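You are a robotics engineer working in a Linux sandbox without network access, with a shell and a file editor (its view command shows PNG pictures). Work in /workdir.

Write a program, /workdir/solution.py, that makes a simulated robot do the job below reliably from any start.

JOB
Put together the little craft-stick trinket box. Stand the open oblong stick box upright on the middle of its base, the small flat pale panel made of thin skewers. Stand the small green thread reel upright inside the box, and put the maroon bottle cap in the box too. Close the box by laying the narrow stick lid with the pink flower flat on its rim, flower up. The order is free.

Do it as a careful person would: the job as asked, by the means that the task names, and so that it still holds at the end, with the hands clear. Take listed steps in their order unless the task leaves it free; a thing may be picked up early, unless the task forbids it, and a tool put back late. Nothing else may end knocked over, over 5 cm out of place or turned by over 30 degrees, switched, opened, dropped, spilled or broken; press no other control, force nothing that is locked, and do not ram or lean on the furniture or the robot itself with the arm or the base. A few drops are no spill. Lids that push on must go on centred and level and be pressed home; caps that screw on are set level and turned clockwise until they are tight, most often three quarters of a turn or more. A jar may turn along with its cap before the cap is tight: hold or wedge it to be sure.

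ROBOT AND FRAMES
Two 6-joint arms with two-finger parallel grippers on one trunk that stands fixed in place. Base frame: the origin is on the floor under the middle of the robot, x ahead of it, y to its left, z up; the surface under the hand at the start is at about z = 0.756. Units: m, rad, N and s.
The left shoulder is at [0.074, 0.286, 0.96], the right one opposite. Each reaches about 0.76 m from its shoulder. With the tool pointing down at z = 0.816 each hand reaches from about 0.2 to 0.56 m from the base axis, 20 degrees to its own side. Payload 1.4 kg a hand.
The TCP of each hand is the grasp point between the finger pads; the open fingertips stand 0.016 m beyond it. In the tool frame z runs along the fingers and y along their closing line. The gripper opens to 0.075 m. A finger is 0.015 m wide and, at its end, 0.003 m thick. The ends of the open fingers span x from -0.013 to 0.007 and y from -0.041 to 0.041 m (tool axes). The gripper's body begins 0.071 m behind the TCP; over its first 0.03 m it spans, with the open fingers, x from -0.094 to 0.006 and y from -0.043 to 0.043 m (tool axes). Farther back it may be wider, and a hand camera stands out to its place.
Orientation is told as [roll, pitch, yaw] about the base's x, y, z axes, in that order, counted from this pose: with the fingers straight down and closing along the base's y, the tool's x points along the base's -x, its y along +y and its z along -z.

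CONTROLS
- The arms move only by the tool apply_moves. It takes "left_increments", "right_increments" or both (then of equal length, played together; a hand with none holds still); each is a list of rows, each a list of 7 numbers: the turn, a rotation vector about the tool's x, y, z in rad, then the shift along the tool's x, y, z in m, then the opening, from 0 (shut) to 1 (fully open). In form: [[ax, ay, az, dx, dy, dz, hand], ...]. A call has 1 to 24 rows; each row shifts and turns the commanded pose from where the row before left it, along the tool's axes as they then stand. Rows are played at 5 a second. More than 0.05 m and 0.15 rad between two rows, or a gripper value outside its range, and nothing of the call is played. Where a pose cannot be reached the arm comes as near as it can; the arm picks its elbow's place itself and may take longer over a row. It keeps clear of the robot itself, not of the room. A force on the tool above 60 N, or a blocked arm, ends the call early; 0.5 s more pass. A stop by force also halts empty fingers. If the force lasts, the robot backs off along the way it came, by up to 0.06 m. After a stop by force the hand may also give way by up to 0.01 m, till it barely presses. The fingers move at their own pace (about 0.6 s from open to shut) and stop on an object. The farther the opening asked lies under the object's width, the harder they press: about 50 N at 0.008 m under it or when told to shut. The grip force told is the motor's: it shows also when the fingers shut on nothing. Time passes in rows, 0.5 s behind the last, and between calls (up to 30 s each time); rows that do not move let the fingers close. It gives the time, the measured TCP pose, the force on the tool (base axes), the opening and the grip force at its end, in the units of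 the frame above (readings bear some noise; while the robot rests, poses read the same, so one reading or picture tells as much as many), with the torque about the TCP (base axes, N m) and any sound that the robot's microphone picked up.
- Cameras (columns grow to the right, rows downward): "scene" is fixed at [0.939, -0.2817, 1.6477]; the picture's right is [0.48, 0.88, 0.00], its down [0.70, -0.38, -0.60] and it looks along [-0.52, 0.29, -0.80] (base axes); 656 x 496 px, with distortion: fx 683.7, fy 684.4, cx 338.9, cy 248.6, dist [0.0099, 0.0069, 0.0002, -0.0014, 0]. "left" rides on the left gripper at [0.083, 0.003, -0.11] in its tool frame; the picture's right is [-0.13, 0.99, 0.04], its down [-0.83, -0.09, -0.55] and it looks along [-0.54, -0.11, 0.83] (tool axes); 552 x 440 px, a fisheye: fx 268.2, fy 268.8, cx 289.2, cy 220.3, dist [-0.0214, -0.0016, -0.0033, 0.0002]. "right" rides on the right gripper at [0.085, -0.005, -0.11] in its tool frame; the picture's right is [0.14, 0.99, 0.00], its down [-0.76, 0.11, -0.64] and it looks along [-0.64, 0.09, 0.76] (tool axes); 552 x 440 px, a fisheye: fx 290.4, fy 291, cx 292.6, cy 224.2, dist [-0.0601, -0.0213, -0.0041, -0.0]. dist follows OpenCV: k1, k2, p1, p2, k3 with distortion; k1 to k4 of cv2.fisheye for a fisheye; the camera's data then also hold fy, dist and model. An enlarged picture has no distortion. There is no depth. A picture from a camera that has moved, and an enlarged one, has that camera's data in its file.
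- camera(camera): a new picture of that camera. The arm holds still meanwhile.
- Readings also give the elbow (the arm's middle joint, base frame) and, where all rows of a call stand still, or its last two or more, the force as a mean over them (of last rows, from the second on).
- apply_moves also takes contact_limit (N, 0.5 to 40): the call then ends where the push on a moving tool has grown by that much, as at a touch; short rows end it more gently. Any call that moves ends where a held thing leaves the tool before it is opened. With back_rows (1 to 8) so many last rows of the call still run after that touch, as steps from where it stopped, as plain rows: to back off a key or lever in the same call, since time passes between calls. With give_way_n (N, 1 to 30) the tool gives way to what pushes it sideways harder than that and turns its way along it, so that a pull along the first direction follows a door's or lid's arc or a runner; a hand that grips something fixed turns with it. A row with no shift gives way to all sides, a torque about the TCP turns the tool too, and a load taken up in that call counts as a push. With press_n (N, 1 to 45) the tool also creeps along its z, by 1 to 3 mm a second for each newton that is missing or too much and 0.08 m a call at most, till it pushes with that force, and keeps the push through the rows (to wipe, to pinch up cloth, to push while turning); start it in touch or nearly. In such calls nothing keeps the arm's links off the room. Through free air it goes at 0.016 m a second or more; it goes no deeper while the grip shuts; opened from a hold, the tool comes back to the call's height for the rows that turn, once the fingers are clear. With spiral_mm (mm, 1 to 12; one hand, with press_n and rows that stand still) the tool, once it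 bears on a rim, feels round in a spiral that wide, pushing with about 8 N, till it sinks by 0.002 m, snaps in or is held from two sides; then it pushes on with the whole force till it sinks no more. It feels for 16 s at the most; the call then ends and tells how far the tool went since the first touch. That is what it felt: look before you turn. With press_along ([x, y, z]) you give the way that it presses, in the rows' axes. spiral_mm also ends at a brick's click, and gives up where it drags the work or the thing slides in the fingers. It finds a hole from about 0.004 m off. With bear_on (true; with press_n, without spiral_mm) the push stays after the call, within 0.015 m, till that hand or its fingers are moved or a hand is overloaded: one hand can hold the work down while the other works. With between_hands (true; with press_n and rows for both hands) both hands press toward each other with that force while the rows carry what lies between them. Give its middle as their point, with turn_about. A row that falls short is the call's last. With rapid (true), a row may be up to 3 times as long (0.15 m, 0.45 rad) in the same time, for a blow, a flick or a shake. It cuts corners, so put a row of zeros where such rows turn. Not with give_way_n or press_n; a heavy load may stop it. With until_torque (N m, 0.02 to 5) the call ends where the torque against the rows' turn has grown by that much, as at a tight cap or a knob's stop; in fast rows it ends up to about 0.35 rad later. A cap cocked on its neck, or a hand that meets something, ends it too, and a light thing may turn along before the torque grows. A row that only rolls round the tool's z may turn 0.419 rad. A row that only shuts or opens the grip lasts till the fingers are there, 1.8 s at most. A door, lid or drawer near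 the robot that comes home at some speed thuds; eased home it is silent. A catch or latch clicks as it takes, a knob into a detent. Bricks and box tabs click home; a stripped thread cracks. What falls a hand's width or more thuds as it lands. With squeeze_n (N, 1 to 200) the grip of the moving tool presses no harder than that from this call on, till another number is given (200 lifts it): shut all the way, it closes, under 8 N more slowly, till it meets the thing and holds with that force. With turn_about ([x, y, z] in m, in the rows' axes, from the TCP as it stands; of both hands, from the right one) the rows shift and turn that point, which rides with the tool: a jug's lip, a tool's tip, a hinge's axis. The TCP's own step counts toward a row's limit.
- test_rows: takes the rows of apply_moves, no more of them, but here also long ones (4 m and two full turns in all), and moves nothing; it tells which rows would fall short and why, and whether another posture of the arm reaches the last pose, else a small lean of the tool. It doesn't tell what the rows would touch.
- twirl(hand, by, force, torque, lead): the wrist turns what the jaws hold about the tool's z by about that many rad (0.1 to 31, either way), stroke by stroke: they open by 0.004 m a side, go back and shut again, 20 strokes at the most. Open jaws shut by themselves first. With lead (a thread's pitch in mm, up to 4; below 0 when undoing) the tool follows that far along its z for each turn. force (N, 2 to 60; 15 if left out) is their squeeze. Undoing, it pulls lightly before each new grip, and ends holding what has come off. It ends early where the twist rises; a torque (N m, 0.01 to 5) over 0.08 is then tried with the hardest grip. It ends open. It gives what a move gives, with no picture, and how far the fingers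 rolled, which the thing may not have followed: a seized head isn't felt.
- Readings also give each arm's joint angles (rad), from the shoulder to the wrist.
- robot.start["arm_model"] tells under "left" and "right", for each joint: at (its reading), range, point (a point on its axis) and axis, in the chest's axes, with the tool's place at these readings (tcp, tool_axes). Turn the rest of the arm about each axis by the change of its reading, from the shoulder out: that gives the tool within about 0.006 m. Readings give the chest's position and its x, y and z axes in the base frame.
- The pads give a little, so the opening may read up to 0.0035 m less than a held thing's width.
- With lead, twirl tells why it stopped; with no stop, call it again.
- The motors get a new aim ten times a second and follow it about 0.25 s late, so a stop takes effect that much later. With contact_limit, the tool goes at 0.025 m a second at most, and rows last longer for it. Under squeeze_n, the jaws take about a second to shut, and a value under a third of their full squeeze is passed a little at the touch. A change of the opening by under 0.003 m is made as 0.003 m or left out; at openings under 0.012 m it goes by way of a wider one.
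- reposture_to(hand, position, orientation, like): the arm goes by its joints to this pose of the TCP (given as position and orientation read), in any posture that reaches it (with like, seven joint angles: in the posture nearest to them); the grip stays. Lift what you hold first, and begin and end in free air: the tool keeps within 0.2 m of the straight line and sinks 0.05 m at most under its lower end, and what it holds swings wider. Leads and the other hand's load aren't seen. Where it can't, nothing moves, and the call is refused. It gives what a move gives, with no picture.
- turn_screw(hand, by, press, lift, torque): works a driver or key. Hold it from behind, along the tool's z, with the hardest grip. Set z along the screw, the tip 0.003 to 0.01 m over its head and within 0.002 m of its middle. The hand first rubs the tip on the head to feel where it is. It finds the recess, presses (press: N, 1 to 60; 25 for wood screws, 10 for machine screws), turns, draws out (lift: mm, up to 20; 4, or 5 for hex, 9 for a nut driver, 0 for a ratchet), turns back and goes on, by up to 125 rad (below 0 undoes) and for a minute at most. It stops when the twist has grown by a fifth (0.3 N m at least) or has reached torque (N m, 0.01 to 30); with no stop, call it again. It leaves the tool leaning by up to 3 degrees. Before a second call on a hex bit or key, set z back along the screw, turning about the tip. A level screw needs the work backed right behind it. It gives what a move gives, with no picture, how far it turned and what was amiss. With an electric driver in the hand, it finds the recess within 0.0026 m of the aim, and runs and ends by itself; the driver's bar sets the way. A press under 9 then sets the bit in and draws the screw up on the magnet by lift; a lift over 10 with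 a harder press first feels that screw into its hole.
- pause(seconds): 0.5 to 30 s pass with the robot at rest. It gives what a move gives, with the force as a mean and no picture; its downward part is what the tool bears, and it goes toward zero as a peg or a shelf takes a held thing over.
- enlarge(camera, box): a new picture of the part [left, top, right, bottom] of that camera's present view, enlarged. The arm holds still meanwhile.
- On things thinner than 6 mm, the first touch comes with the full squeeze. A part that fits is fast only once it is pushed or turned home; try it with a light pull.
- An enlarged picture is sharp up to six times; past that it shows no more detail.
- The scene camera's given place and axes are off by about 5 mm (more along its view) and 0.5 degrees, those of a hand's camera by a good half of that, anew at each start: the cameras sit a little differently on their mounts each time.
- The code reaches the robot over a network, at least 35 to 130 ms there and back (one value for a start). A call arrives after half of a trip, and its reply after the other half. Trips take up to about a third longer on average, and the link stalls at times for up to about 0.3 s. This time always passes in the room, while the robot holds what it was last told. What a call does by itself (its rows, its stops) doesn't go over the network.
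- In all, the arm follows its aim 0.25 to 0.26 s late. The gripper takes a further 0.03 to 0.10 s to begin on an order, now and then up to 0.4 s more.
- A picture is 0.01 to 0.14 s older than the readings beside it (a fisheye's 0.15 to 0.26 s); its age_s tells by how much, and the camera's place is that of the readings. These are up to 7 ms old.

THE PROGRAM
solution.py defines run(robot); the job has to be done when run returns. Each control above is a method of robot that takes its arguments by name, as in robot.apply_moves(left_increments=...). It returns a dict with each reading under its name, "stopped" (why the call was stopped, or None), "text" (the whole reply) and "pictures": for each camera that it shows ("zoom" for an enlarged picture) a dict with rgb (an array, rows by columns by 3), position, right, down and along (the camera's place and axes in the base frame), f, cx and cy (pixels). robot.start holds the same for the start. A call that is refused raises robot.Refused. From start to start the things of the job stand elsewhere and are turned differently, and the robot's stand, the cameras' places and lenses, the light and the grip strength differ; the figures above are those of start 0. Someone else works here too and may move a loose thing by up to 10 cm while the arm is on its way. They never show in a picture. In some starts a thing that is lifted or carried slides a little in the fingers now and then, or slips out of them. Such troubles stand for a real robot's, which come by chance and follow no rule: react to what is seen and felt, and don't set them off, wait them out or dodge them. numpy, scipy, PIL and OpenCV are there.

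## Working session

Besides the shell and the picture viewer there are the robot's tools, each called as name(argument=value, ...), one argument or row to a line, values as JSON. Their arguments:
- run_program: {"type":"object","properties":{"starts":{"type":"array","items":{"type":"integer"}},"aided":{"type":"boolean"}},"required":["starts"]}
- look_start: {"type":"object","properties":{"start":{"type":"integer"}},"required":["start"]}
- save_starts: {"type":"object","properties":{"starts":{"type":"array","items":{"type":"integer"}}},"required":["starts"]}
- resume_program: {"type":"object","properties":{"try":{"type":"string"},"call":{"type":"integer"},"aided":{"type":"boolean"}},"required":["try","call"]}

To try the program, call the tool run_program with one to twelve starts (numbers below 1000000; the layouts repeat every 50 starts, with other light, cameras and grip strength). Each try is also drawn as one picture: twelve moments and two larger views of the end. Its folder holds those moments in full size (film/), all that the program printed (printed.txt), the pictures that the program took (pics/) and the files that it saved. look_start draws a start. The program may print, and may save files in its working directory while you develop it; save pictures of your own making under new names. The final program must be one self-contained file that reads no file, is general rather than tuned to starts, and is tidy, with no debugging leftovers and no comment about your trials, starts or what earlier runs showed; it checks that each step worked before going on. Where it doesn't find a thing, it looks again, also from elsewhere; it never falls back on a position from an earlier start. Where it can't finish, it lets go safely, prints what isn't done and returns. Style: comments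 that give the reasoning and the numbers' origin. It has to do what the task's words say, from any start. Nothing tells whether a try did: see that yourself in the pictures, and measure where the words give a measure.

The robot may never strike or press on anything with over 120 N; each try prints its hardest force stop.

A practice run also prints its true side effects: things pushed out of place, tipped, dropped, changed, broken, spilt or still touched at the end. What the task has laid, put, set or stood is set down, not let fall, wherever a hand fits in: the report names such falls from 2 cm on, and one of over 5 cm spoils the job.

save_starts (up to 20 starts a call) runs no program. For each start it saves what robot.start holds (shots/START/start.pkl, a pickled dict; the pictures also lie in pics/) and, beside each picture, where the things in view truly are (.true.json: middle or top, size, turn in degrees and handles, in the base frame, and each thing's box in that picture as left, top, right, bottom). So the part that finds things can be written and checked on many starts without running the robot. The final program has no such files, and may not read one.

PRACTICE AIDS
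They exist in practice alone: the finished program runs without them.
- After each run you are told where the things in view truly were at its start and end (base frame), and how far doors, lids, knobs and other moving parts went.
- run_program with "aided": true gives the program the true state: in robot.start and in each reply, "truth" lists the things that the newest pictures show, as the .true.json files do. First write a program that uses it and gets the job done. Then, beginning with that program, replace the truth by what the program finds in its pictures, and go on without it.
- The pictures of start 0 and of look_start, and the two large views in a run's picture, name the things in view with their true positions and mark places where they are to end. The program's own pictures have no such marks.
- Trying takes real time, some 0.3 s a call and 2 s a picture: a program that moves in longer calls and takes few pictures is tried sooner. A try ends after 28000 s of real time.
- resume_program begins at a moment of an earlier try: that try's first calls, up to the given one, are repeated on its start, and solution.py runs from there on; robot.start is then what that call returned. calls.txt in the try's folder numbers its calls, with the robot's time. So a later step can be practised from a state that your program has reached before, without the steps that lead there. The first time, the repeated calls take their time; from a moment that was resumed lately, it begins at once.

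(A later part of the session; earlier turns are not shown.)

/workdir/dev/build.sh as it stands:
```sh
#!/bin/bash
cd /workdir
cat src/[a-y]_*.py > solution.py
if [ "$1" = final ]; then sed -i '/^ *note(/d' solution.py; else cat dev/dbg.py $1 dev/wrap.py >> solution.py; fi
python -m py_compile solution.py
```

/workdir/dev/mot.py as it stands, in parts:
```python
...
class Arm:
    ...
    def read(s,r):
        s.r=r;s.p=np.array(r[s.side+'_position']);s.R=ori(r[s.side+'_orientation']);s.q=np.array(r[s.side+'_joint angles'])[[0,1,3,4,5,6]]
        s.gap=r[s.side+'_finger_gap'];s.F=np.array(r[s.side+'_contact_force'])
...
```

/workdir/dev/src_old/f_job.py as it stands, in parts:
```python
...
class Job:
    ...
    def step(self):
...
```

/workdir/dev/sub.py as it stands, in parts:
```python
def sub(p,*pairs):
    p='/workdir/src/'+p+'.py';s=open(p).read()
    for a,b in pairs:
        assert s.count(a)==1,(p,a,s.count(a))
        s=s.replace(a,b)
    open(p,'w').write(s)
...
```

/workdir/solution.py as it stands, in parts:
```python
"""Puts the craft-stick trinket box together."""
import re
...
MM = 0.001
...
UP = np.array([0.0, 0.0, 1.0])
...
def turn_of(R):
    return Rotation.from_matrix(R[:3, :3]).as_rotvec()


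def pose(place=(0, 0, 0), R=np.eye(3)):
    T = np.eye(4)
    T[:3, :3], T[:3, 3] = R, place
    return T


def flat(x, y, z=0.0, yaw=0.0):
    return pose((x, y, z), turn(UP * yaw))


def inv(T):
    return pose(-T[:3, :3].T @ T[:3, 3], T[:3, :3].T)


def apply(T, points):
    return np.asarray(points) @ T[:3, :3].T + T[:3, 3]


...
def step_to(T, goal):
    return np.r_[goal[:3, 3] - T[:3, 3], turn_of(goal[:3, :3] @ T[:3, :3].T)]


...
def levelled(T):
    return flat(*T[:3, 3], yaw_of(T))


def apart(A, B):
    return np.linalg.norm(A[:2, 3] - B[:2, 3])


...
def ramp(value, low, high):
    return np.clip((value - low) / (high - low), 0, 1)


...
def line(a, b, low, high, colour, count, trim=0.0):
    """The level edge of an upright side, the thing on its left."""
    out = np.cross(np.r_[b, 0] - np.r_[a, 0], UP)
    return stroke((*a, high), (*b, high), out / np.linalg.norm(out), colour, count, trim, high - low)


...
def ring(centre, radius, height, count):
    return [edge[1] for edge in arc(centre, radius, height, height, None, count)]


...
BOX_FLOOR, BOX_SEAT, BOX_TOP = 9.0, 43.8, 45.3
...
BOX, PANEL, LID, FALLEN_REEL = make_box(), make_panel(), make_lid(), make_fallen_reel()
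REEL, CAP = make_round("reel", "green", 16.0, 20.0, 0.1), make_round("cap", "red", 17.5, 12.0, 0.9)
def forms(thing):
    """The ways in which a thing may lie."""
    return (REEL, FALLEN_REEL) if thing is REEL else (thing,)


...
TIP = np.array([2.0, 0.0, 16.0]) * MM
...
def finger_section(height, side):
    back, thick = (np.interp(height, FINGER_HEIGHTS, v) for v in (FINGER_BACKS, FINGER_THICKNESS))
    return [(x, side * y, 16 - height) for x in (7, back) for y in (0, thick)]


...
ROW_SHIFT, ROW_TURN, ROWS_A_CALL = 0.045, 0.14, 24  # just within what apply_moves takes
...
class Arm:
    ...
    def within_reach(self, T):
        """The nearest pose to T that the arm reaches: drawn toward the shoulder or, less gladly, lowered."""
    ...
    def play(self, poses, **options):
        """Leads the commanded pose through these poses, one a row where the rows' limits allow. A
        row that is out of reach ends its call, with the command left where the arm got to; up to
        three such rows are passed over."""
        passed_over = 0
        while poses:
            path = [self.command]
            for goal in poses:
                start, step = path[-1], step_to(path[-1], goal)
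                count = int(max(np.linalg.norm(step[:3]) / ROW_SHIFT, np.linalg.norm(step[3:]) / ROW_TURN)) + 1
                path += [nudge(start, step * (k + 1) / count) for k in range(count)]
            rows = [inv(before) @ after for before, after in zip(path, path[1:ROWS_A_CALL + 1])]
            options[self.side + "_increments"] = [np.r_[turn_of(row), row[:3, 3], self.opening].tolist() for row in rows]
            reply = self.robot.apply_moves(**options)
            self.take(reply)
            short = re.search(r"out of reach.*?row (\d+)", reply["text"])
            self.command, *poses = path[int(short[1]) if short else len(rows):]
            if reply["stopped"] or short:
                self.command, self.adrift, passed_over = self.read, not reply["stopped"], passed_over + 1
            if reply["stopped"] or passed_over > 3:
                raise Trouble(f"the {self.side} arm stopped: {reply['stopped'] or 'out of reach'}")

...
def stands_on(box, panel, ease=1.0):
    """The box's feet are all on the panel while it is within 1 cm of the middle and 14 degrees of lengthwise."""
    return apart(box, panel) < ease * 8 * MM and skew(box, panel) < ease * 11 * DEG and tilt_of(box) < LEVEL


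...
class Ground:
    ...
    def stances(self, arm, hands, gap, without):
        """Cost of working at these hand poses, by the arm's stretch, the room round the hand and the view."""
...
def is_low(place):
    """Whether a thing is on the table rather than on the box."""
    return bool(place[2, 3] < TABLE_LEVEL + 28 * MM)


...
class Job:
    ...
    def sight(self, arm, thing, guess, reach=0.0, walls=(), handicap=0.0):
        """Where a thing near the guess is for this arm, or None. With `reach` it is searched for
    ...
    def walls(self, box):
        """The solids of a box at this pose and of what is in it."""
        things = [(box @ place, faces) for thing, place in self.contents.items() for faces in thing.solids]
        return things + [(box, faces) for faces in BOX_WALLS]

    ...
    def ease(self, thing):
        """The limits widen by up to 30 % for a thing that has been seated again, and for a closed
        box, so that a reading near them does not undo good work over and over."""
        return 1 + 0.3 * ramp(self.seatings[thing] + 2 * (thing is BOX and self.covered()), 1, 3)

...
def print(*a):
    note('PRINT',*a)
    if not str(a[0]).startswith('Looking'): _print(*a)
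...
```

```bash
cd /workdir && sed -n 1,330p src/f_job.py
```

```text
# ---------------------------------------------------------------- recognising a thing

# Shares of an outline that lie on edges: the right pose gives 0.65 or more, a wrong one under 0.45.
# A plain circle fits more easily: 0.75 or more where it is right, up to 0.55 on other things.
LEAST_FIT, SURE_FIT = {BOX: 0.5, PANEL: 0.5, LID: 0.5, REEL: 0.62, FALLEN_REEL: 0.6, CAP: 0.58}, 0.8
HALF_TURN = flat(0, 0, 0, np.pi)

# A pose to try, the covariance of its error, by how much its fit must be better to count, and
# whether it takes the thing to lie level.
Trial = namedtuple("Trial", "place doubt handicap level", defaults=[False])


def doubt_of(thing, sideways, upward, tilt, yaw):
    doubt = spread(sideways, sideways, upward, 0, 0, yaw if thing.spin else 1e-4)
    doubt[3:5, 3:5] = tilt
    return doubt


def lying(thing, guesses, upward, tilt, may_slant=True, handicap=0.0):
    """Trials for a thing near these guesses: it lies level (as well as the covariance `tilt`
    knows that) or aslant on something, which is far less likely unless the guess is aslant."""
    guesses = [guess @ end for guess in guesses for end in [pose()] + [HALF_TURN] * (thing is BOX)]
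    level = doubt_of(thing, 12 * MM, upward, tilt, 6 * DEG)
    aslant = doubt_of(thing, 12 * MM, max(upward, 5 * MM), spread(8 * DEG, 8 * DEG), 6 * DEG)
    return ([Trial(levelled(guess), level, handicap, True) for guess in guesses]
            + [Trial(guess, aslant, handicap + (0.15 if tilt_of(guess) < LEVEL else 0.02))
               for guess in guesses if may_slant])


def recognise(camera, view, thing, trials, blockers, on_paper):
    """The trial that fits an enlarged picture best, with the pose and covariance found, or None."""
    # In some lights the cap's glossy side mirrors the paper, too.
    outlines = [thing.outline] * on_paper + [thing.marks] * (thing is CAP or not on_paper)
    found, level_trial, pictures = None, None, []
    best = LEAST_FIT[thing] - 0.13 * (thing is CAP and not on_paper)  # deep in the box's shadow

    def attempt(guess, doubt, handicap, level):
        nonlocal best, found
        picture = next((shot for spot, shot in pictures if np.linalg.norm(spot - guess[:3, 3]) < 10 * MM), None)
        if picture is None:
            picture = camera.close_up(apply(view @ guess, thing.corners), 18 * MM)
            pictures.append((guess[:3, 3], picture))
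        for outline, extra in zip(outlines, (0, 0.1)):
            place, after, share = (fit_thoroughly if level else fit)(picture, outline, view, guess, doubt, blockers)
            note("  fit", thing.name, handicap + extra, round(share, 2), step_to(guess, place) / np.repeat([MM, DEG], 3), picture=picture, items=[(outline, view @ place)], blockers=blockers, trial=(thing.name, view, guess, doubt, place))
            if share - handicap - extra > best and abs(place[2, 3] - guess[2, 3]) < 3.5 * np.sqrt(doubt[2, 2]) + MM:
                best, found = share - handicap - extra, Trial(place, after, handicap, level)
            if share > SURE_FIT:
                break

    for trial in trials:
        attempt(*trial)
        level_trial = trial if trial.level else level_trial
        if best > SURE_FIT - trial.handicap:
            break
    if found and level_trial and tilt_of(found.place) > DEG and not found.level:
        # A slanted trial may have won only because its freedom led it to the right edges.
        middle = pose(outlines[0].far.mean(0))
        attempt(levelled(found.place @ middle) @ inv(middle), *level_trial[1:])
    return found


def is_low(place):
    """Whether a thing is on the table rather than on the box."""
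    return bool(place[2, 3] < TABLE_LEVEL + 28 * MM)


def settled(thing, place):
    """Whether a thing (at this pose in the box's frame) is in the box as it should be. The cap
    has to leave the reel its room."""
    if thing is REEL:
        return tilt_of(place) < 2 * LEVEL and place[2, 3] < (BOX_FLOOR + 6) * MM
    return place[0, 3] < -14 * MM and place[2, 3] < (BOX_FLOOR + 12) * MM


# ---------------------------------------------------------------- the job

class Job:
    """Works in rounds: look at the table, choose one move, make it. So each move is checked by
    the next look, and whatever went wrong in it is simply what the next round starts from.
    `places` are as the scene camera sees them; each arm has its own small `bias` from that."""

    def __init__(self, robot):
        self.arms = [Arm(robot, "left"), Arm(robot, "right")]
        self.scene = Camera(robot, "scene")
        self.places, self.surveyed, self.first_seen, self.last_seen = {}, {}, {}, {}
        self.contents, self.put_in = {}, set()  # poses in the box's frame, and what should be there
        self.failures, self.seatings, self.misses = Counter(), Counter(), Counter()
        self.lid_carried, self.ground = False, None

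    # -- the view from the scene camera

    def park(self, arm):
        """Lifts the hand straight up until it is over everything, and swings it away."""
        goal = arm.parking(self.scene.lens.pose[:3, 3])
        if np.linalg.norm(arm.read[:3, 3] - goal[:3, 3]) < 0.03:
            return
        low = TABLE_LEVEL + 95 * MM - apply(arm.tool, TIP)[2]
        if low > 0:
            arm.rise(*np.linspace(0, low, int(low / (12 * MM)) + 2)[1:])
        path = arm.route(arm.tool, goal, 35 * MM)
        floor = np.minimum(arm.tool[2, 3] + np.arange(len(path)) * 30 * MM, goal[2, 3])
        arm.glide([arm.within_reach(raised(T, max(0, z - T[2, 3]))) for T, z in zip(path, floor)])
        arm.anchor()

    def make_way_for(self, arm):
        for other in self.arms:
            if other is not arm:
                self.park(other)

    def perches(self):
        """How a lid that has been carried may rest on the box: level on the rim, with an end or
        a side sunk in down to the contents, or leaning on it from the table."""
        rests = ((BOX_SEAT, 0, 0), (34, 0, -17), (37, 0, 13), (38, 22, 0), (38, -22, 0), (24, 0, 33), (24, 0, -33))
        return [raised(levelled(self.last_seen[BOX]), height * MM) @ pose(R=turn((roll * DEG, pitch * DEG, 0)))
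                for height, roll, pitch in rests if self.lid_carried]

    def trials_from_afar(self, picture, thing, rest, extent, blockers):
        """Most things are just where the fixed camera last saw them; else they are searched for."""
        view = inv(picture.pose)
        if thing in self.surveyed and is_low(self.surveyed[thing]) == is_low(rest):
            yield Trial(self.surveyed[thing], doubt_of(thing, MM / 2, MM / 2, spread(1e-4, 1e-4), DEG / 2), -0.1)
        # Any board in the clutter has a panel's edges, but without paper all round it scores under 0.5.
        spots = search(picture, thing, view, rest, extent, blockers, is_low(rest))
        guesses = [place for score, place in spots if score > max(0.4 * spots[0][0], 0.55 * (thing is PANEL))]
        if thing in self.last_seen and thing.spin and is_low(self.last_seen[thing]) == is_low(rest):
            guesses.insert(0, self.last_seen[thing])
        guesses = [guess for guess in guesses if thing.outline.in_view(view @ guess, blockers).mean() > 0.2]
        yield from lying(thing, guesses, 10 * MM, spread(DEG / 2, DEG / 2), thing in (BOX, LID))

    def survey(self):
        """Finds all things that the scene camera can see; what lies on top is found first, and
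        what it hides is tried a second time."""
        for arm in self.arms:
            self.unload(arm)
            self.park(arm)
        picture, found = self.scene.whole(), {}
        view, eye = inv(picture.pose), picture.pose[:3, 3]
        table = flat(0.49, 0, TABLE_LEVEL), (0.25, 0.52)  # the part that the arms reach
        on_box = [(LID, rest, (0.11, 0.11)) for rest in self.perches()]
        others = [(thing, *table) for thing in (BOX, PANEL, REEL, CAP, LID, BOX, FALLEN_REEL)]
        for thing, rest, extent in on_box[:1] + [(LID, *table)] + on_box[1:] + others:
            if thing in found or thing is FALLEN_REEL and (REEL in found or REEL in self.contents):
                continue
            # From afar a thing's distance is unsure, so what may hide it is drawn 2 % nearer.
            blockers = [(view @ pose(0.02 * (eye - place[:3, 3])) @ place, faces)
                        for other, place in found.items() if other is not PANEL for faces in other.solids]
            trials = self.trials_from_afar(picture, thing, rest, extent, blockers)
            best = recognise(self.scene, view, thing, trials, blockers, is_low(rest))
            if best:
                found[thing] = levelled(best.place) if best.level else best.place
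        # That a hand missed a thing is explained if it has been moved.
        self.misses = Counter({thing: count for thing, count in self.misses.items() if thing in found
                               and thing in self.surveyed and apart(found[thing], self.surveyed[thing]) < 5 * MM})
        self.surveyed, self.places = found, self.stacked(found, eye)
        self.first_seen = {**self.places, **self.first_seen}
        self.last_seen.update(self.places)
        self.ground = Ground(picture, self.places, self.first_seen)
        note("survey", places=self.places)

    @staticmethod
    def stacked(found, eye):
        """Puts each thing where its ray from the camera meets the level of what it lies on."""
        def on(level, thing):
            sunk = (thing.corners @ found[thing][2, :3]).min()
            ray = found[thing][:3, 3] - eye
            return pose(eye + ray * (level - sunk - eye[2]) / ray[2], found[thing][:3, :3])

        places = {}
        for thing in [thing for thing in (PANEL, BOX, LID, REEL, FALLEN_REEL, CAP) if thing in found]:
            options = [on(TABLE_LEVEL, thing)]
            for base, top in ((PANEL, PANEL_TOP), (BOX, BOX_SEAT)):
                if base in places:
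                    place = on(places[base][2, 3] + top * MM + (thing.corners @ found[thing][2, :3]).min(), thing)
                    options += [place] if over(base, places[base], place[:3, 3]) else []
            places[thing] = options[-1]
        return places

    # -- the view from a hand

    def sight(self, arm, thing, guess, reach=0.0, walls=(), handicap=0.0):
        """Where a thing near the guess is for this arm, or None. With `reach` it is searched for
        that far round. `walls` are the solids about a thing in the box, whose floor tells its height."""
        view, tilt, inside = arm.view @ inv(arm.tool), arm.tilt_doubt(), bool(walls)
        on_paper = is_low(pose(-arm.bias) @ guess) and not inside
        if on_paper and BOX in self.places and BOX not in (thing, arm.load):
            walls = [(pose(arm.bias) @ self.places[BOX], BOX.solids[0])]
        blockers = arm.blockers() + [(view @ place, faces) for place, faces in walls]
        # Between two looks from near by, only the gears' play of 3 or 4 mm changes where it seems
        # to be, unless the first look was a poor one.
        trials = [Trial(guess, doubt_of(thing, play * MM, play * MM / 2, tilt, 2 * DEG), handicap, tilt_of(guess) < DEG)
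                  for play, handicap in ((3, 0), (8, 0.12))]
        if reach:
            picture = arm.camera.whole()
            spots = search(picture, thing, view, guess, (reach, reach), blockers, on_paper)
            spots.sort(key=lambda spot: 0.2 * apart(spot[1], guess) / reach - spot[0])
            note("  search", thing.name, [(round(float(s), 2), ((g - guess)[:2, 3] / MM).round().tolist()) for s, g in spots], picture=picture)
            upward = (2 if inside else 4 if arm.bias_known else 10) * MM
            trials = lying(thing, [place for _, place in spots] + [guess], upward, tilt, handicap=handicap)
        best = recognise(arm.camera, view, thing, trials, blockers, on_paper)
        if not best:
            return None
        place = best.place
        if best.level:
            in_hand = inv(arm.tool) @ place
            if thing not in (CAP, FALLEN_REEL) and not inside and arm.prospect(thing, place, arm.tool)[0] > 0.5:
                arm.learn_tilt(turn_of(place[:3, :3] @ turn(-UP * yaw_of(place)))[:2], best.doubt[3:5, 3:5])
            place = levelled(arm.tool @ in_hand)
        # Of the poses that look alike, the one nearest to the guess keeps the chosen grip valid.
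        turned = wrap(yaw_of(guess) - yaw_of(place))
        note("look", thing.name, np.array(arm.prospect(thing, place, arm.tool)) / (0.01, MM), truth=(arm, thing, place))
        return place @ flat(0, 0, 0, thing.spin * round(turned / thing.spin) if thing.spin else turned)

    def find(self, arm, thing):
        """A first look at a thing. It searches 12 cm round, since things get moved. Returns the
        pose (or None) and whether the thing is farther off than the errors of arm and camera explain."""
        guess = pose(arm.bias) @ self.places[thing]
        seen = self.sight(arm, thing, guess, 0.12)
        usual = ((24 if arm.bias_known else 34) + 15 * min(self.misses[thing], 1)) * MM
        moved = seen is None or apart(seen, guess) > usual or abs(wrap(yaw_of(seen) - yaw_of(guess))) > 12 * DEG
        self.misses[thing] = self.misses[thing] + 1 if moved else 0
        if seen is None:
            return None, moved
        shift = seen[:3, 3] - guess[:3, 3]
        arm.bias = arm.bias + (np.r_[shift[:2].clip(-4 * MM, 4 * MM), shift[2]] if moved else shift)
        arm.bias_known |= not moved
        # Most of the bias is the scene camera's, so it is the best guess for the other arm too.
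        for other in self.arms:
            other.bias = other.bias if other.bias_known else arm.bias
        note("  bias", arm.side, arm.bias / MM, "shift", shift / MM, moved)
        return seen, moved

    def follow(self, arm, thing, seen):
        """A fresh look at a thing that the hand is near; where too little of it shows, the last one holds."""
        fresh = self.sight(arm, thing, seen)
        if fresh is None and arm.prospect(thing, seen, arm.tool)[0] > 0.5:
            fresh = self.sight(arm, thing, seen, 20 * MM)
            if fresh is None or abs(wrap(yaw_of(fresh) - yaw_of(seen))) > 20 * DEG:
                raise Trouble(f"the {thing.name} is no longer as it was")
        return seen if fresh is None else fresh

    def check_hold(self, arm, needed=True, walls=(), first=False):
        """Makes sure that the thing is still in the fingers, and finds how it sits there. Mostly
        that is as the first look showed, and is then kept, since edges behind it would draw it
        off bit by bit. But it may have slid along the pads or swung about the line between them."""
        thing = arm.load
        self.last_seen[thing] = pose(-arm.bias) @ levelled(arm.tool @ arm.held)
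        if not arm.holds():
            raise Trouble(f"the {thing.name} slipped out")
        slides = [pose((x * MM, 0, z * MM)) for x, z in ((0, 8), (-8, 4), (8, 4), (0, 16))]
        swings = [pose(TIP / 2, turn((0, angle * DEG, 0))) @ pose(-TIP / 2) for angle in (-12, 12, -25, 25)]
        loose = spread(4 * MM, 1.5 * MM, 4 * MM, 2 * DEG, 5 * DEG, 2 * DEG)
        trials = [Trial(arm.held, spread(*(1.5 if first else 0.3) * np.repeat([MM, DEG], 3)), -0.12)]
        trials += [Trial(arm.held, loose, -0.04 if first else 0.1)]
        trials += [Trial(change @ arm.held, loose, 0.1) for change in slides + swings if needed]
        blockers = arm.blockers(with_load=False) + [(arm.view @ inv(arm.tool) @ place, faces) for place, faces in walls]
        over_box = apart(self.last_seen[thing], self.last_seen[BOX]) < 2 * BOX.radius and not is_low(self.last_seen[thing])
        best = recognise(arm.camera, arm.view, thing, trials, blockers, not (thing is LID and over_box))
        if not best and needed:
            raise Trouble(f"the {thing.name} has shifted in the fingers")
        if best and (first or best.handicap > 0):
            arm.held = best.place
        note("hold", thing.name, round(arm.gap / MM, 1), best and best.handicap, truth=(arm, thing, arm.tool @ arm.held))

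    def look_down_on(self, place, turned_from=()):
        """Brings a hand's camera as steeply over the place as reach allows, if it can with a
        heading other than those given, and returns its arm."""
        hands = np.array([hand_pose(place[:3, 3] + turn(UP * yaw) @ (beyond, 0, up), yaw, lean) for yaw in TURNS
                          for lean in LEANS for beyond in (0, 0.03, 0.06, 0.09) for up in (0.085, 0.12, 0.16)])
        rim = apply(levelled(place), np.array(ring((0, 0), 50, BOX_TOP, 12)) * MM)
        stale = [sum(3 * (abs(wrap(heading(hand) - yaw)) < 50 * DEG) for yaw in turned_from) for hand in hands]
        options = []
        for arm in self.arms:
            rays, lens = (hands @ inv(arm.view))[:, :3, 3] - place[:3, 3], arm.camera.lens
            framed = lens.shows(lens.project(carried(arm.view @ np.linalg.inv(hands), rim)), 20).mean(-1)
            cost = self.ground.stances(arm, hands, FULL_GAP, ()) + stale + 15 * (1 - framed)
            cost += 6 * np.hypot(*rays.T[:2]) / rays[:, 2] + 10 * rays[:, 2]
            options.append((cost.min(), arm, hands[cost.argmin()]))
        cost, arm, hand = min(options, key=lambda option: option[0])
        if cost >= NEVER:
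            return None
        self.make_way_for(arm)
        arm.opening = 1.0
        self.travel(arm, pose(arm.bias) @ hand, ())
        arm.calibrate()
        return arm

    def walls(self, box):
        """The solids of a box at this pose and of what is in it."""
        things = [(box @ place, faces) for thing, place in self.contents.items() for faces in thing.solids]
        return things + [(box, faces) for faces in BOX_WALLS]

    def inspect(self):
        """Looks into the box, from up to three sides, for what was put there or is not on the table."""
        before, self.contents, headings = self.contents, {}, []
        outside = [thing for thing, place in self.places.items() if not over(BOX, self.places[BOX], place[:3, 3])]
        wanted = [thing for thing in (REEL, CAP) if thing in self.put_in or not set(forms(thing)) & set(outside)]
        while wanted and len(headings) < 3:
            arm = self.look_down_on(self.places[BOX], headings)
            if not arm:
                break
            headings.append(heading(arm.tool))
            box, moved = self.find(arm, BOX)
            if moved:
                self.contents = before
                raise Trouble("the box is not where it was")
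            for thing, form in [(thing, form) for thing in wanted for form in forms(thing)]:
                seen = self.sight(arm, form, box @ pose(UP * BOX_FLOOR * MM), 0.03, self.walls(box)) if thing in wanted else None
                if seen is not None and over(BOX, box, seen[:3, 3]):
                    self.contents[form] = inv(box) @ seen
                    wanted.remove(thing)
                    note("inside", form.name, self.contents[form][:3, 3] / MM, round(tilt_of(self.contents[form]) / DEG), inbox=thing)
        # A cap that was seen in the box before, and is not on the table, is hidden by the reel.
        if wanted == [CAP] and self.contents and CAP in before and CAP not in outside:
            self.contents[CAP] = before[CAP]
        self.places.update({thing: self.places[BOX] @ place for thing, place in self.contents.items()})
        self.put_in = set(self.contents)

    def require(self, thing):
        """What the scene camera does not show is searched for with the hands' cameras: first
        where it last was, then over the part of the table that the arms reach. The same goes
        for what it shows in a place where the hands keep missing it, even from right above."""
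        for form in forms(thing):
            arm = self.misses[form] > 1 and self.look_down_on(self.places[form])
            if arm and self.find(arm, form)[1]:
                del self.places[form], self.surveyed[form]
        if set(forms(thing)) & set(self.places):
            return
        points = [self.last_seen[thing][:2, 3]] if thing in self.last_seen else []
        points += [(x, y) for y in (0, 0.2, -0.2, 0.38, -0.38) for x in (0.53, 0.38)]
```

```bash
cd /workdir && sed -n 331,660p src/f_job.py
```

```text
        for rest in self.perches() * (thing is LID) + [flat(x, y, TABLE_LEVEL) for x, y in points]:
            arm = self.look_down_on(flat(*rest[:2, 3], TABLE_LEVEL))
            for form in forms(thing) if arm else ():
                # With no hint of where it is, half of an outline (any square corner) is not enough.
                seen = self.sight(arm, form, pose(arm.bias) @ rest, 0.14, handicap=0.12)
                if seen is not None:
                    self.places[form] = self.last_seen[form] = pose(-arm.bias) @ seen
                    self.ground.update(form, self.places[form])
                    return
        raise Stuck(f"the {thing.name} is not to be found")

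    # -- moving about

    def headroom(self, arm, hands, without):
        """How far hand and load have to rise from these poses to pass 12 mm over all that is near."""
        points = hand_points(max(arm.gap, arm.opening * FULL_GAP))
        if arm.load:
            points = np.vstack([points, apply(arm.held, arm.load.footprint)])
        return (self.ground.overlap(pose(-arm.bias) @ np.array(hands), points, 16 * MM, without) + 12 * MM).clip(0)

    def travel(self, arm, goal, without, land=True):
        """Takes the hand to the goal, passing over what stands in between; a load stays as low as it can."""
        path = arm.route(arm.tool, goal, 10 * MM)
        steps = np.arange(len(path))
        lift = (self.headroom(arm, path, without) - 6 * MM * np.abs(steps[:, None] - steps)).max(1)
        path = [arm.within_reach(raised(T, up)) for T, up in zip(path, lift)]
        arm.glide(path[:-1:2 if arm.load else 3] + path[-1:] + [arm.within_reach(goal)] * land)

    def lower(self, arm, aim, end, tight, tolerance):
        """Lowers the hand in short steps until it is `end` over the pose that `aim` gives anew
        for each height, or until it stalls. Below the height `tight` it goes on only while it
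        is lined up within the tolerance. Returns the height that is left."""
        goal, height, asked, stalls, touches, entered = None, tight + 1, 0.0, 0, 0, False
        for count in range(50):
            last, goal, before = goal, aim(height), height
            if entered and height < 6 * MM and apart(goal, last) < 8 * MM:
                # So low, things may already touch. Going after what is being dragged along would
                # never end, so the aim stays where it is and the tolerance soon widens.
                goal, touches = pose((*last[:2, 3], goal[2, 3]), goal[:3, :3]), touches + 1
            miss = step_to(arm.tool @ arm.centre(), goal @ arm.centre())
            height = -miss[2]
            off = max(np.linalg.norm(miss[:2]) / tolerance, np.linalg.norm(miss[3:]) / (3 * DEG))
            off /= 1 + count / 25 + max(touches - 1, 0) / 3
            if apart(arm.within_reach(raised(goal, min(height, tight))), goal) > 2 * tolerance:
                raise Trouble(f"that is too far for the {arm.side} arm")
            if asked > 1.5 * MM:
                stalls = stalls + 1 if before - height < 0.3 * asked else 0
            note("  miss", miss / np.repeat([MM, DEG], 3), "press", round(arm.pressure() / MM, 1), "stalls", stalls, "lead", arm.lead() * 1e3, "margins", np.array(arm.margins(arm.read)) / (MM, DEG))
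            if height < end + MM and off < 1.5 or stalls >= 3 and arm.pressure() > 3 * MM or stalls >= 5:
                return height
            if height > tight + 8 * MM:
                to = max(tight + 5 * MM, height - 20 * MM)
            elif off < 1:
                to, entered = max(end - MM, height - (6 if height > 8 * MM and not stalls else 3.5) * MM), True
            else:
                # Going up turns the shoulder back, which spoils the aim: it is done seldom and then amply.
                to = max(end, height - 0.5 * MM) if entered or height > tight - 2 * MM else tight + 12 * MM
            asked = height - to
            arm.correct(raised(goal, to))
        raise Trouble("the hand does not get lined up")

    def pick(self, move):
        arm, thing, grip = move.arm, move.thing, move.grip
        self.places[thing], arm.opening = move.place, 1.0
        self.travel(arm, raised(pose(arm.bias) @ move.place @ grip.hand, 70 * MM - grip.tip), ())
        arm.calibrate()
        # What is in the box is mostly hidden, so the box is followed in its stead.
        inside = thing in self.contents
        guide, offset = (BOX, inv(self.places[BOX]) @ move.place) if inside else (thing, pose())
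        seen, moved = self.find(arm, guide)
        if moved:
            raise Trouble(f"the {guide.name} is not where it was")
        arm.set_gap(grip.gap, squeeze_n=SQUEEZE[thing])

        def aim(height):
            nonlocal seen
            seen = self.follow(arm, guide, seen)
            return seen @ offset @ grip.hand

        # A grip at the table's level goes down until the fingertips touch.
        tight = 5 * MM + guide.height - offset[2, 3] - grip.tip
        if self.lower(arm, aim, 0 if grip.tip else -5 * MM, tight, 2.2 * MM) > 3.5 * MM:
            raise Misgrip(f"the fingers do not get down beside the {thing.name}")
        held = inv(arm.tool) @ seen @ offset
        arm.set_gap(0)
        note("  gap", arm.gap / MM, "expected", grip.width / MM)
        if abs(arm.gap - grip.width) > min(5 * MM, 0.6 * grip.width):
            arm.set_gap(grip.gap)
            raise Misgrip(f"the fingers did not get the {thing.name}")
        # Closing has drawn the thing to the middle between the fingers.
        held[1, 3] = inv(grip.hand)[1, 3]
        arm.load, arm.grip, arm.held, arm.hold_gap = thing, grip, held, arm.gap
        self.contents.pop(thing, None)
        self.put_in.discard(thing)
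        self.lid_carried |= thing is LID
        arm.rise(*np.array((3, 9, 18, 27, 36, 45) if inside else (3, 9, 18)) * MM)
        self.check_hold(arm, first=True)

    def best_seat(self, arm, goal, base):
        """The goal's pose that is best for the way in which the thing is held."""
        hand, gap = inv(arm.centre()), arm.gap + RELEASE[arm.load]
        cost = self.ground.stances(arm, base @ goal.poses @ hand, gap, (arm.load, goal.base))
        cost += goal.costs_with(hand, gap, 1.5 * MM)
        if cost.min(initial=NEVER) >= NEVER:
            raise Trouble(f"the {arm.load.name} cannot be put there with this grip")
        note("  seat cost", round(cost.min(), 1), goal.poses[cost.argmin()][:3, 3] / MM, round(yaw_of(goal.poses[cost.argmin()]) / DEG))
        return goal.poses[cost.argmin()]

    def lookout(self, arm, goal, tried):
        """A low place near the goal from where the camera sees the base well past the load."""
        thing, base = arm.load, goal.base
        guess = pose(arm.bias) @ self.places[base]
        hand = guess @ self.best_seat(arm, goal, self.places[base]) @ inv(arm.centre())
        low = raised(hand, guess[2, 3] + 20 * MM - (hand @ arm.held)[2, 3])
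        hands = np.array([low] + [pose(point) @ low for r in (0.03, 0.06, 0.09, 0.12) for point in ring((0, 0), r, 0, 12)])
        hands[:, 2, 3] += self.headroom(arm, hands, (thing,)) + 4 * MM
        share, vagueness = np.transpose([arm.prospect(base, guess, T) for T in hands])
        cost = self.ground.stances(arm, pose(-arm.bias) @ hands, arm.gap, (thing,)) + 8 * ramp(share, 0.75, 0) + vagueness / MM
        cost += [10 * apart(T, hand) + 5 * apart(T, arm.tool) + sum(3 * (apart(T, old) < 45 * MM) for old in tried)
                 for T in hands]
        return hands[cost.argmin()]

    def approach(self, arm, goal):
        """Finds the base with the hand's camera, from a second place if the first shows it badly."""
        base, found, tried = goal.base, None, []
        while len(tried) < 2:
            tried.append(self.lookout(arm, goal, tried))
            self.travel(arm, tried[-1], (arm.load,), land=False)
            self.check_hold(arm)
            seen, _ = self.find(arm, base)
            if seen is not None and tilt_of(seen) < LEVEL:
                found = seen
                self.places[base] = self.last_seen[base] = pose(-arm.bias) @ seen
                self.ground.update(base, self.places[base])
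                if arm.prospect(base, seen, arm.tool)[1] < 2 * MM:
                    break
        if found is None:
            raise Trouble(f"the {base.name} is not where it was")
        return found

    def put(self, arm, goal):
        thing, base = arm.load, goal.base
        seen = self.approach(arm, goal) if base else pose(arm.bias)
        seat = self.best_seat(arm, goal, pose(-arm.bias) @ seen)
        clear = 15 * MM + (base.height - seat[2, 3] if base else 5 * MM)

        def entry(height):
            # Into the box it goes 5 mm nearer to the middle, and over to its end once under the rim.
            return pose((-np.sign(seat[0, 3]) * 5 * MM * ramp(height, 16 * MM, 28 * MM) * goal.inside, 0, 0)) @ seat

        def aim(height):
            nonlocal seen
            if base:
                seen = self.follow(arm, base, seen)
            self.check_hold(arm, False, self.walls(seen) * goal.inside)
            return seen @ entry(height) @ inv(arm.centre())

        self.travel(arm, raised(seen @ entry(clear) @ inv(arm.centre()), clear), (thing,))
        self.check_hold(arm)
        # The bare table's height is felt. Fingertips beside the lid's plate stay over the rim.
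        end = -25 * MM if not base else 2.5 * MM if apply(arm.tool, TIP)[2] - (arm.tool @ arm.held)[2, 3] < 4 * MM and thing is LID else 0
        left = self.lower(arm, aim, end, clear - 8 * MM, (1.5 if base else 2.5) * MM)
        note("  at seat", step_to(arm.tool @ arm.centre(), seen @ seat) / np.repeat([MM, DEG], 3), truth=(arm, thing, arm.tool @ arm.held))
        if base and left > 7 * MM:
            arm.rise(clear / 3, 2 * clear / 3, clear)
            raise Trouble(f"something is in the way of the {thing.name}")
        self.seatings[thing] += bool(base)
        if goal.inside:
            self.put_in.add(thing)
        self.let_go(arm)

    def let_go(self, arm):
        """Fingers that cannot open are between the box's walls and would take the box along, so
        they try a little higher; for the same reason they narrow again once over the reel."""
        thing, wide = arm.load, min(arm.gap + RELEASE[arm.load], FULL_GAP)
        for _ in range(4):
            arm.set_gap(wide)
            note("  opened", arm.gap / MM, "of", wide / MM)
            if arm.gap > wide - 0.5 * MM:
                break
            arm.set_gap(0)
            arm.correct(raised(arm.tool, 3 * MM))
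        else:
            arm.set_gap(wide)
        arm.load, start = None, arm.tool
        for up in (4, 9, 15):
            arm.correct(raised(start, up * MM))
        if thing is REEL:
            arm.set_gap(20 * MM)
            if arm.gap > 25 * MM:
                arm.set_gap(wide)
        for up in (24, 34):
            arm.correct(raised(start, up * MM))

    def unload(self, arm):
        """Sets down a load that did not get to its goal: at a free spot near by, else right here."""
        if arm.load:
            arm.set_gap(0)
        if arm.holds():
            spots, tight = self.ground.free_spots(arm.load)
            here = (pose(-arm.bias) @ arm.tool @ arm.held)[:2, 3]
            with suppress(Trouble):
                self.put(arm, Goal(None, spots, tight + 10 * np.linalg.norm(spots[:, :2, 3] - here, axis=1)))
        if arm.holds():
            down = arm.within_reach(raised(arm.tool, TABLE_LEVEL + arm.bias[2] - (arm.tool @ arm.held)[2, 3]))
            with suppress(Trouble):
                self.lower(arm, lambda height: down, -25 * MM, 10 * MM, 5 * MM)
            self.let_go(arm)
        # Fingers that lost their load have gone on shutting, and may have caught it by a thinner part.
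        if arm.opening * FULL_GAP < max(arm.gap - MM, MM):
            arm.set_gap(arm.gap + 8 * MM)

    # -- what to do next

    def covered(self):
        return LID in self.places and BOX in self.places and over(BOX, self.places[BOX], self.places[LID][:3, 3])

    def ease(self, thing):
        """The limits widen by up to 30 % for a thing that has been seated again, and for a closed
        box, so that a reading near them does not undo good work over and over."""
        return 1 + 0.3 * ramp(self.seatings[thing] + 2 * (thing is BOX and self.covered()), 1, 3)

    def box_seated(self):
        return BOX in self.places and PANEL in self.places and stands_on(self.places[BOX], self.places[PANEL], self.ease(BOX))

    def box_closed(self):
        return self.covered() and closes(self.places[LID], self.places[BOX], self.ease(LID))

    def unsettled(self):
        """What has still to be put in the box, in order. Beside a reel that stands well, the cap
        may lie as it likes, as long as it stays under the lid."""
        good = {thing for thing, place in self.contents.items() if settled(thing, place)}
        if REEL in good and CAP in self.contents and apply(self.contents[CAP], CAP.corners)[:, 2].max() < (BOX_SEAT - 3) * MM:
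            return []
        return [thing for thing in (CAP, REEL) if thing not in good]

    def next_move(self):
        """The next move, or None when all is done."""
        self.require(BOX)
        self.require(PANEL)
        if self.lid_carried:
            self.require(LID)
        planner = Planner(self.arms, self.ground, self.places, self.failures)
        if self.covered():
            if not self.box_seated() or self.unsettled():
                return planner.move(LID, aside=True)
            return None if self.box_closed() else planner.move(LID)
        if tilt_of(self.places[BOX]) > LEVEL:
            return planner.move(BOX)
        self.inspect()
        things = self.unsettled()
        for thing in things:
            self.require(thing)
        if REEL in things and REEL not in self.places:
            return planner.move_to_stand_up()
        if REEL in things and REEL in self.contents:
            return planner.move(REEL, aside=CAP in things)
        if things:
            return planner.move_to_fill(things)
        if not self.box_seated():
            return planner.move(BOX)
        self.require(LID)
        return planner.move(LID)

    def round(self):
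        """Returns whether the job is done."""
        self.survey()
        move = self.next_move()
        if move is None:
            return True
        note("MOVE", move.thing.name, "to", move.goal.base.name if move.goal.base else move.goal.poses[0][:2, 3] * 100, move.arm.side, "lean", round((np.pi - tilt_of(move.grip.hand)) / DEG), "gap", move.grip.gap, "cost", round(move.cost, 1), move.grip.hand[:3, 3] / MM)
        if move.cost >= NEVER:
            raise Stuck(f"no hand can take the {move.thing.name} where it belongs")
        self.make_way_for(move.arm)
        try:
            self.pick(move)
            self.put(move.arm, move.goal)
        except Trouble as trouble:
            self.failures[move.arm, move.grip] += 1
            self.failures[move.thing, move.grip.kind] += isinstance(trouble, Misgrip)
            raise
        return False

    def report(self):
        """Prints what is not done."""
        if not self.box_seated():
            print("Not done: the box does not stand on the middle of its base.")
        for thing in self.unsettled():
            print(f"Not done: the {thing.name} is not in its place in the box.")
        if not self.box_closed():
            print("Not done: the lid does not lie flat on the box.")


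def run(robot):
    job = Job(robot)
    # A job takes four to seven moves; the other rounds are for mishaps.
    for _ in range(20):
        try:
            if job.round():
                print("The trinket box is put together.")
                return
        except (Trouble, robot.Refused) as trouble:
            print(f"Looking again, since {trouble}.")
        except Stuck as reason:
            print(f"Giving up, since {reason}.")
            break
    try:
        job.survey()  # which first empties the hands and parks them
    except (Trouble, robot.Refused) as trouble:
        print(f"The hands are not parked, since {trouble}.")
    job.report()
```

```bash
cd /workdir && cp -r src dev/src_v10 && for f in src/*.py; do awk -v f=$f 'length>120 && $0 !~ /^ *note\(/ {print f":"NR": ("length") "$0}' $f; done; python -m pyflakes --version; cat dev/sub.py; cat dev/wrap.py
```

```text
src/b_vision.py:125: (122)         return np.where((((eye - self.near) * outward).sum(1) > 0)[:, None], self.near, self.far), self.normal, self.along
src/b_vision.py:216: (121)         found.append((best[i, j], plane @ flat((i - nx) * cell, (j - ny) * cell, 0, thing.yaws[best_yaw[i, j]]) @ slant))
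src/c_things.py:17: (124)         self.footprint = np.vstack([self.corners, grid[(grid @ self.solids[0][:, :3].T + self.solids[0][:, 3] < 0).all(1)]])
src/c_things.py:77: (123)     edges = line((-45, -17.5), (45, -23), 0.1, 1.7, "wood", 26, 9) + line((45, 22.2), (-45, 17.9), 0.1, 1.7, "wood", 22, 1)
src/d_arm.py:25: (124)     return np.vstack([np.array(finger_section(h, side)) * MM + (0, side * gap / 2, 0) for h in heights for side in (-1, 1)])
src/d_arm.py:187: (121)             options[self.side + "_increments"] = [np.r_[turn_of(row), row[:3, 3], self.opening].tolist() for row in rows]
src/d_arm.py:253: (121)         miss, effect = weights * step_to(self.tool @ centre, self.within_reach(goal) @ centre), weights[:, None] * effect
src/d_arm.py:259: (129)         want = min((np.linalg.lstsq(effect * used, miss, rcond=None)[0] * used for used in product((0, 1), repeat=6)), key=error)
src/f_job.py:257: (123)         over_box = apart(self.last_seen[thing], self.last_seen[BOX]) < 2 * BOX.radius and not is_low(self.last_seen[thing])
src/f_job.py:308: (129)                 seen = self.sight(arm, form, box @ pose(UP * BOX_FLOOR * MM), 0.03, self.walls(box)) if thing in wanted else None
src/f_job.py:445: (123)         hands = np.array([low] + [pose(point) @ low for r in (0.03, 0.06, 0.09, 0.12) for point in ring((0, 0), r, 0, 12)])
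src/f_job.py:448: (127)         cost = self.ground.stances(arm, pose(-arm.bias) @ hands, arm.gap, (thing,)) + 8 * ramp(share, 0.75, 0) + vagueness / MM
src/f_job.py:491: (138)         end = -25 * MM if not base else 2.5 * MM if apply(arm.tool, TIP)[2] - (arm.tool @ arm.held)[2, 3] < 4 * MM and thing is LID else 0
src/f_job.py:554: (126)         return BOX in self.places and PANEL in self.places and stands_on(self.places[BOX], self.places[PANEL], self.ease(BOX))
src/f_job.py:563: (126)         if REEL in good and CAP in self.contents and apply(self.contents[CAP], CAP.corners)[:, 2].max() < (BOX_SEAT - 3) * MM:
def sub(p,*pairs):
    p='/workdir/src/'+p+'.py';s=open(p).read()
    for a,b in pairs:
        assert s.count(a)==1,(p,a,s.count(a))
        s=s.replace(a,b)
    open(p,'w').write(s)
def between(p,a,b,new):
    p='/workdir/src/'+p+'.py';s=open(p).read();assert s.count(a)==1,a;i=s.index(a);j=s.index(b,i) if b else len(s)
    open(p,'w').write(s[:i]+new+s[j:])
import pickle,os,json,time
LOG=dict(n=0,truth={},calls=0,ims=[],robot=None,clock=0,lines=[])
def note(*a,picture=None,items=(),blockers=(),truth=None,places=None,inbox=None,trial=None):
    if places is not None:
        for t,p in places.items(): note('survey',t.name,truth=(None,t,p))
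        return
    if inbox is not None and inbox.name in LOG['truth']: a=a+('true',(inv(LOG['truth']['box'])@LOG['truth'][inbox.name])[:3,3]*1e3)
    s=' '.join(str(x) for x in a)
    if picture is not None:
        LOG['n']+=1;s+=f' #{LOG["n"]}'
        if trial: LOG.setdefault('fits',{})[LOG['n']]=dict(data={k:v for k,v in picture.data.items() if k!='rgb'},trial=trial,blockers=blockers,args=a,truth=dict(LOG['truth']))
        cv2.imwrite(f'v{LOG["n"]:03d}.jpg',overlay(picture,items,blockers)[...,::-1],[cv2.IMWRITE_JPEG_QUALITY,80])
    if truth is not None and truth[1].name in LOG['truth']:
        arm,th,P=truth;t=LOG['truth'][th.name];s+=f' | true {t[:3,3]*1e3} yaw {yaw_of(t)/DEG:.0f} tilt {LOG.get("tilt",{}).get(th.name)} err {(P[:3,3]-t[:3,3])*1e3} esttilt {tilt_of(P)/DEG:.1f}'
    LOG['lines'].append(f'[{LOG["calls"]} {LOG["clock"]:.0f}s] '+s)
class Spy:
    def __init__(s,robot): s.r=robot;s.start=robot.start;s.Refused=robot.Refused;s.see(robot.start)
    def see(s,r):
        if r.get('truth'):
            LOG['truth'].update(truths(r['truth']));LOG.setdefault('tilt',{}).update({TN[t['name']][0]:t.get('tilt') for t in r['truth'] if t['name'] in TN and 'centre' in t})
        LOG['clock']=r.get('clock',LOG['clock'])
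    def __getattr__(s,name):
        def call(**k):
            r=getattr(s.r,name)(**k);LOG['calls']+=1;s.see(r)
            for p in r.get('pictures',{}).values(): p['call']=LOG['calls'];p['cam']=k.get('camera')
            if name=='apply_moves' and ('short' in r['text'] or r['stopped'] or 'sound' in r['text'].lower()): note('TEXT',r['text'].split('\n')[0][:300],[l for l in r['text'].split('\n') if 'sound' in l.lower()])
            return r
        return call
_run=run
_print=print
def print(*a):
    note('PRINT',*a)
    if not str(a[0]).startswith('Looking'): _print(*a)
def run(robot):
    try: _run(Spy(robot))
    except SystemExit: note('EXIT')
    except Exception:
        import traceback;print('CRASH',' / '.join(traceback.format_exc().split('\n')[-5:]))
    finally: open('log.txt','w').write('\n'.join(LOG['lines'])+'\n');pickle.dump(LOG.get('fits'),open('fits.pkl','wb'))
python3.13: No module named pyflakes
```

```bash
cd /workdir && cat > /tmp/e.py <<'EOF'
exec(open('/workdir/dev/sub.py').read())
sub('a_head',('"""Puts the craft-stick trinket box together."""','''"""Puts the craft-stick trinket box together: cap and reel into the box, the box onto the middle
of its base (the panel), the lid onto the box.

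The arms are soft and their readings are off by millimetres and degrees, which is more than the
room in the box. So the fixed scene camera only serves to choose a move and to check it afterwards.
While a hand takes or puts a thing, it is steered by its own camera, which sees fingers, load and
goal in one picture, so that the errors of the readings cancel.

From top to bottom: poses, finding an outline in a picture, the shapes of the things and of the
hand, an arm, grips and goals, the planner, and the job with its rounds of looking and moving.
"""'''))
sub('b_vision',
('''        return np.where((((eye - self.near) * outward).sum(1) > 0)[:, None], self.near, self.far), self.normal, self.along
''','''        facing = ((eye - self.near) * outward).sum(1) > 0
        return np.where(facing[:, None], self.near, self.far), self.normal, self.along
'''),
('''        found.append((best[i, j], plane @ flat((i - nx) * cell, (j - ny) * cell, 0, thing.yaws[best_yaw[i, j]]) @ slant))
''','''        spot = flat((i - nx) * cell, (j - ny) * cell, 0, thing.yaws[best_yaw[i, j]])
        found.append((best[i, j], plane @ spot @ slant))
'''))
sub('c_things',
('''        self.footprint = np.vstack([self.corners, grid[(grid @ self.solids[0][:, :3].T + self.solids[0][:, 3] < 0).all(1)]])
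''','''        within = (grid @ self.solids[0][:, :3].T + self.solids[0][:, 3] < 0).all(1)
        self.footprint = np.vstack([self.corners, grid[within]])
'''),
('''    edges = line((-45, -17.5), (45, -23), 0.1, 1.7, "wood", 26, 9) + line((45, 22.2), (-45, 17.9), 0.1, 1.7, "wood", 22, 1)
''','''    edges = line((-45, -17.5), (45, -23), 0.1, 1.7, "wood", 26, 9)
    edges += line((45, 22.2), (-45, 17.9), 0.1, 1.7, "wood", 22, 1)
'''))
sub('d_arm',
('''    return np.vstack([np.array(finger_section(h, side)) * MM + (0, side * gap / 2, 0) for h in heights for side in (-1, 1)])
''','''    return np.vstack([np.array(finger_section(height, side)) * MM + (0, side * gap / 2, 0)
                      for height in heights for side in (-1, 1)])
'''),
('''            rows = [inv(before) @ after for before, after in zip(path, path[1:ROWS_A_CALL + 1])]
            options[self.side + "_increments"] = [np.r_[turn_of(row), row[:3, 3], self.opening].tolist() for row in rows]
            reply = self.robot.apply_moves(**options)
''','''            steps = [inv(before) @ after for before, after in zip(path, path[1:ROWS_A_CALL + 1])]
            rows = [np.r_[turn_of(step), step[:3, 3], self.opening].tolist() for step in steps]
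            reply = self.robot.apply_moves(**{self.side + "_increments": rows}, **options)
'''),
('''        miss, effect = weights * step_to(self.tool @ centre, self.within_reach(goal) @ centre), weights[:, None] * effect
''','''        miss = weights * step_to(self.tool @ centre, self.within_reach(goal) @ centre)
        effect *= weights[:, None]
'''),
('''        want = min((np.linalg.lstsq(effect * used, miss, rcond=None)[0] * used for used in product((0, 1), repeat=6)), key=error)
''','''        choices = (np.linalg.lstsq(effect * used, miss, rcond=None)[0] * used for used in product((0, 1), repeat=6))
        want = min(choices, key=error)
'''))
sub('f_job',
('''        self.last_seen[thing] = pose(-arm.bias) @ levelled(arm.tool @ arm.held)
''','''        here = self.last_seen[thing] = pose(-arm.bias) @ levelled(arm.tool @ arm.held)
'''),
('''        over_box = apart(self.last_seen[thing], self.last_seen[BOX]) < 2 * BOX.radius and not is_low(self.last_seen[thing])
''','''        over_box = apart(here, self.last_seen[BOX]) < 2 * BOX.radius and not is_low(here)
'''),
('''            for thing, form in [(thing, form) for thing in wanted for form in forms(thing)]:
                seen = self.sight(arm, form, box @ pose(UP * BOX_FLOOR * MM), 0.03, self.walls(box)) if thing in wanted else None
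''','''            floor = box @ pose(UP * BOX_FLOOR * MM)
            for thing, form in [(thing, form) for thing in wanted for form in forms(thing)]:
                seen = self.sight(arm, form, floor, 0.03, self.walls(box)) if thing in wanted else None
'''),
('''        hands = np.array([low] + [pose(point) @ low for r in (0.03, 0.06, 0.09, 0.12) for point in ring((0, 0), r, 0, 12)])
''','''        around = [point for radius in (0.03, 0.06, 0.09, 0.12) for point in ring((0, 0), radius, 0, 12)]
        hands = np.array([low] + [pose(point) @ low for point in around])
'''),
('''        cost = self.ground.stances(arm, pose(-arm.bias) @ hands, arm.gap, (thing,)) + 8 * ramp(share, 0.75, 0) + vagueness / MM
''','''        cost = self.ground.stances(arm, pose(-arm.bias) @ hands, arm.gap, (thing,))
        cost += 8 * ramp(share, 0.75, 0) + vagueness / MM
'''),
('''        end = -25 * MM if not base else 2.5 * MM if apply(arm.tool, TIP)[2] - (arm.tool @ arm.held)[2, 3] < 4 * MM and thing is LID else 0
''','''        beside_plate = thing is LID and apply(arm.tool, TIP)[2] - (arm.tool @ arm.held)[2, 3] < 4 * MM
        end = 2.5 * MM * beside_plate if base else -25 * MM
'''),
('''        return BOX in self.places and PANEL in self.places and stands_on(self.places[BOX], self.places[PANEL], self.ease(BOX))
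''','''        return {BOX, PANEL} <= set(self.places) and stands_on(self.places[BOX], self.places[PANEL], self.ease(BOX))
'''),
('''        if REEL in good and CAP in self.contents and apply(self.contents[CAP], CAP.corners)[:, 2].max() < (BOX_SEAT - 3) * MM:
            return []
''','''        cap_top = apply(self.contents[CAP], CAP.corners)[:, 2].max() if CAP in self.contents else np.inf
        if REEL in good and cap_top < (BOX_SEAT - 3) * MM:
            return []
'''))
EOF
python /tmp/e.py && dev/build.sh final && cat > dev/lint.py <<'EOF'
import ast,builtins,sys,symtable
s=open('/workdir/solution.py').read();t=ast.parse(s)
top=set()
for n in t.body:
    if isinstance(n,(ast.FunctionDef,ast.ClassDef)): top.add(n.name)
    elif isinstance(n,(ast.Import,ast.ImportFrom)): top|={(a.asname or a.name) for a in n.names}
    elif isinstance(n,ast.Assign): top|={x.id for tt in n.targets for x in ast.walk(tt) if isinstance(x,ast.Name)}
loads={x.id for x in ast.walk(t) if isinstance(x,ast.Name) and isinstance(x.ctx,ast.Load)}
print('unused globals',top-loads)
def walk(st):
    for sym in st.get_symbols():
        if sym.is_global() and sym.is_referenced() and sym.get_name() not in top and not hasattr(builtins,sym.get_name()): print('undefined',sym.get_name(),st.get_name())
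    for c in st.get_children(): walk(c)
walk(symtable.symtable(s,'x','exec'))
for f in ast.walk(t):
    if isinstance(f,ast.FunctionDef):
        st={x.id for x in ast.walk(f) if isinstance(x,ast.Name) and isinstance(x.ctx,ast.Store)}|{a.arg for a in f.args.args}
        ld={x.id for x in ast.walk(f) if isinstance(x,ast.Name) and isinstance(x.ctx,ast.Load)}
        if st-ld-{'_','self'}: print('unused in',f.name,st-ld-{'_','self'})
al={x.attr for x in ast.walk(t) if isinstance(x,ast.Attribute) and isinstance(x.ctx,ast.Load)}
print('unused attrs',{x.attr for x in ast.walk(t) if isinstance(x,ast.Attribute) and isinstance(x.ctx,ast.Store)}-al)
print('unused methods',{m.name for c in t.body if isinstance(c,ast.ClassDef) for m in c.body if isinstance(m,ast.FunctionDef)}-al)
print('long',[i+1 for i,l in enumerate(s.split('\n')) if len(l)>120])
EOF
python dev/lint.py; grep -n -i -E "note\(|\bstart [0-9]|\btry\b [0-9]|trial run|earlier run|open\(|TODO|debug" solution.py; wc solution.py
```

```text
unused globals {'run'}
undefined x top
undefined y top
undefined outer top
undefined inner top
undefined side top
undefined low top
undefined high top
undefined lean top
undefined gap top
undefined cost top
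unused in attempt {'found'}
unused in aim {'height'}
unused attrs set()
unused methods set()
long []
  1880  13790 101216 solution.py
```

```bash
cd /workdir && dev/build.sh
```

```text
(no output)
```

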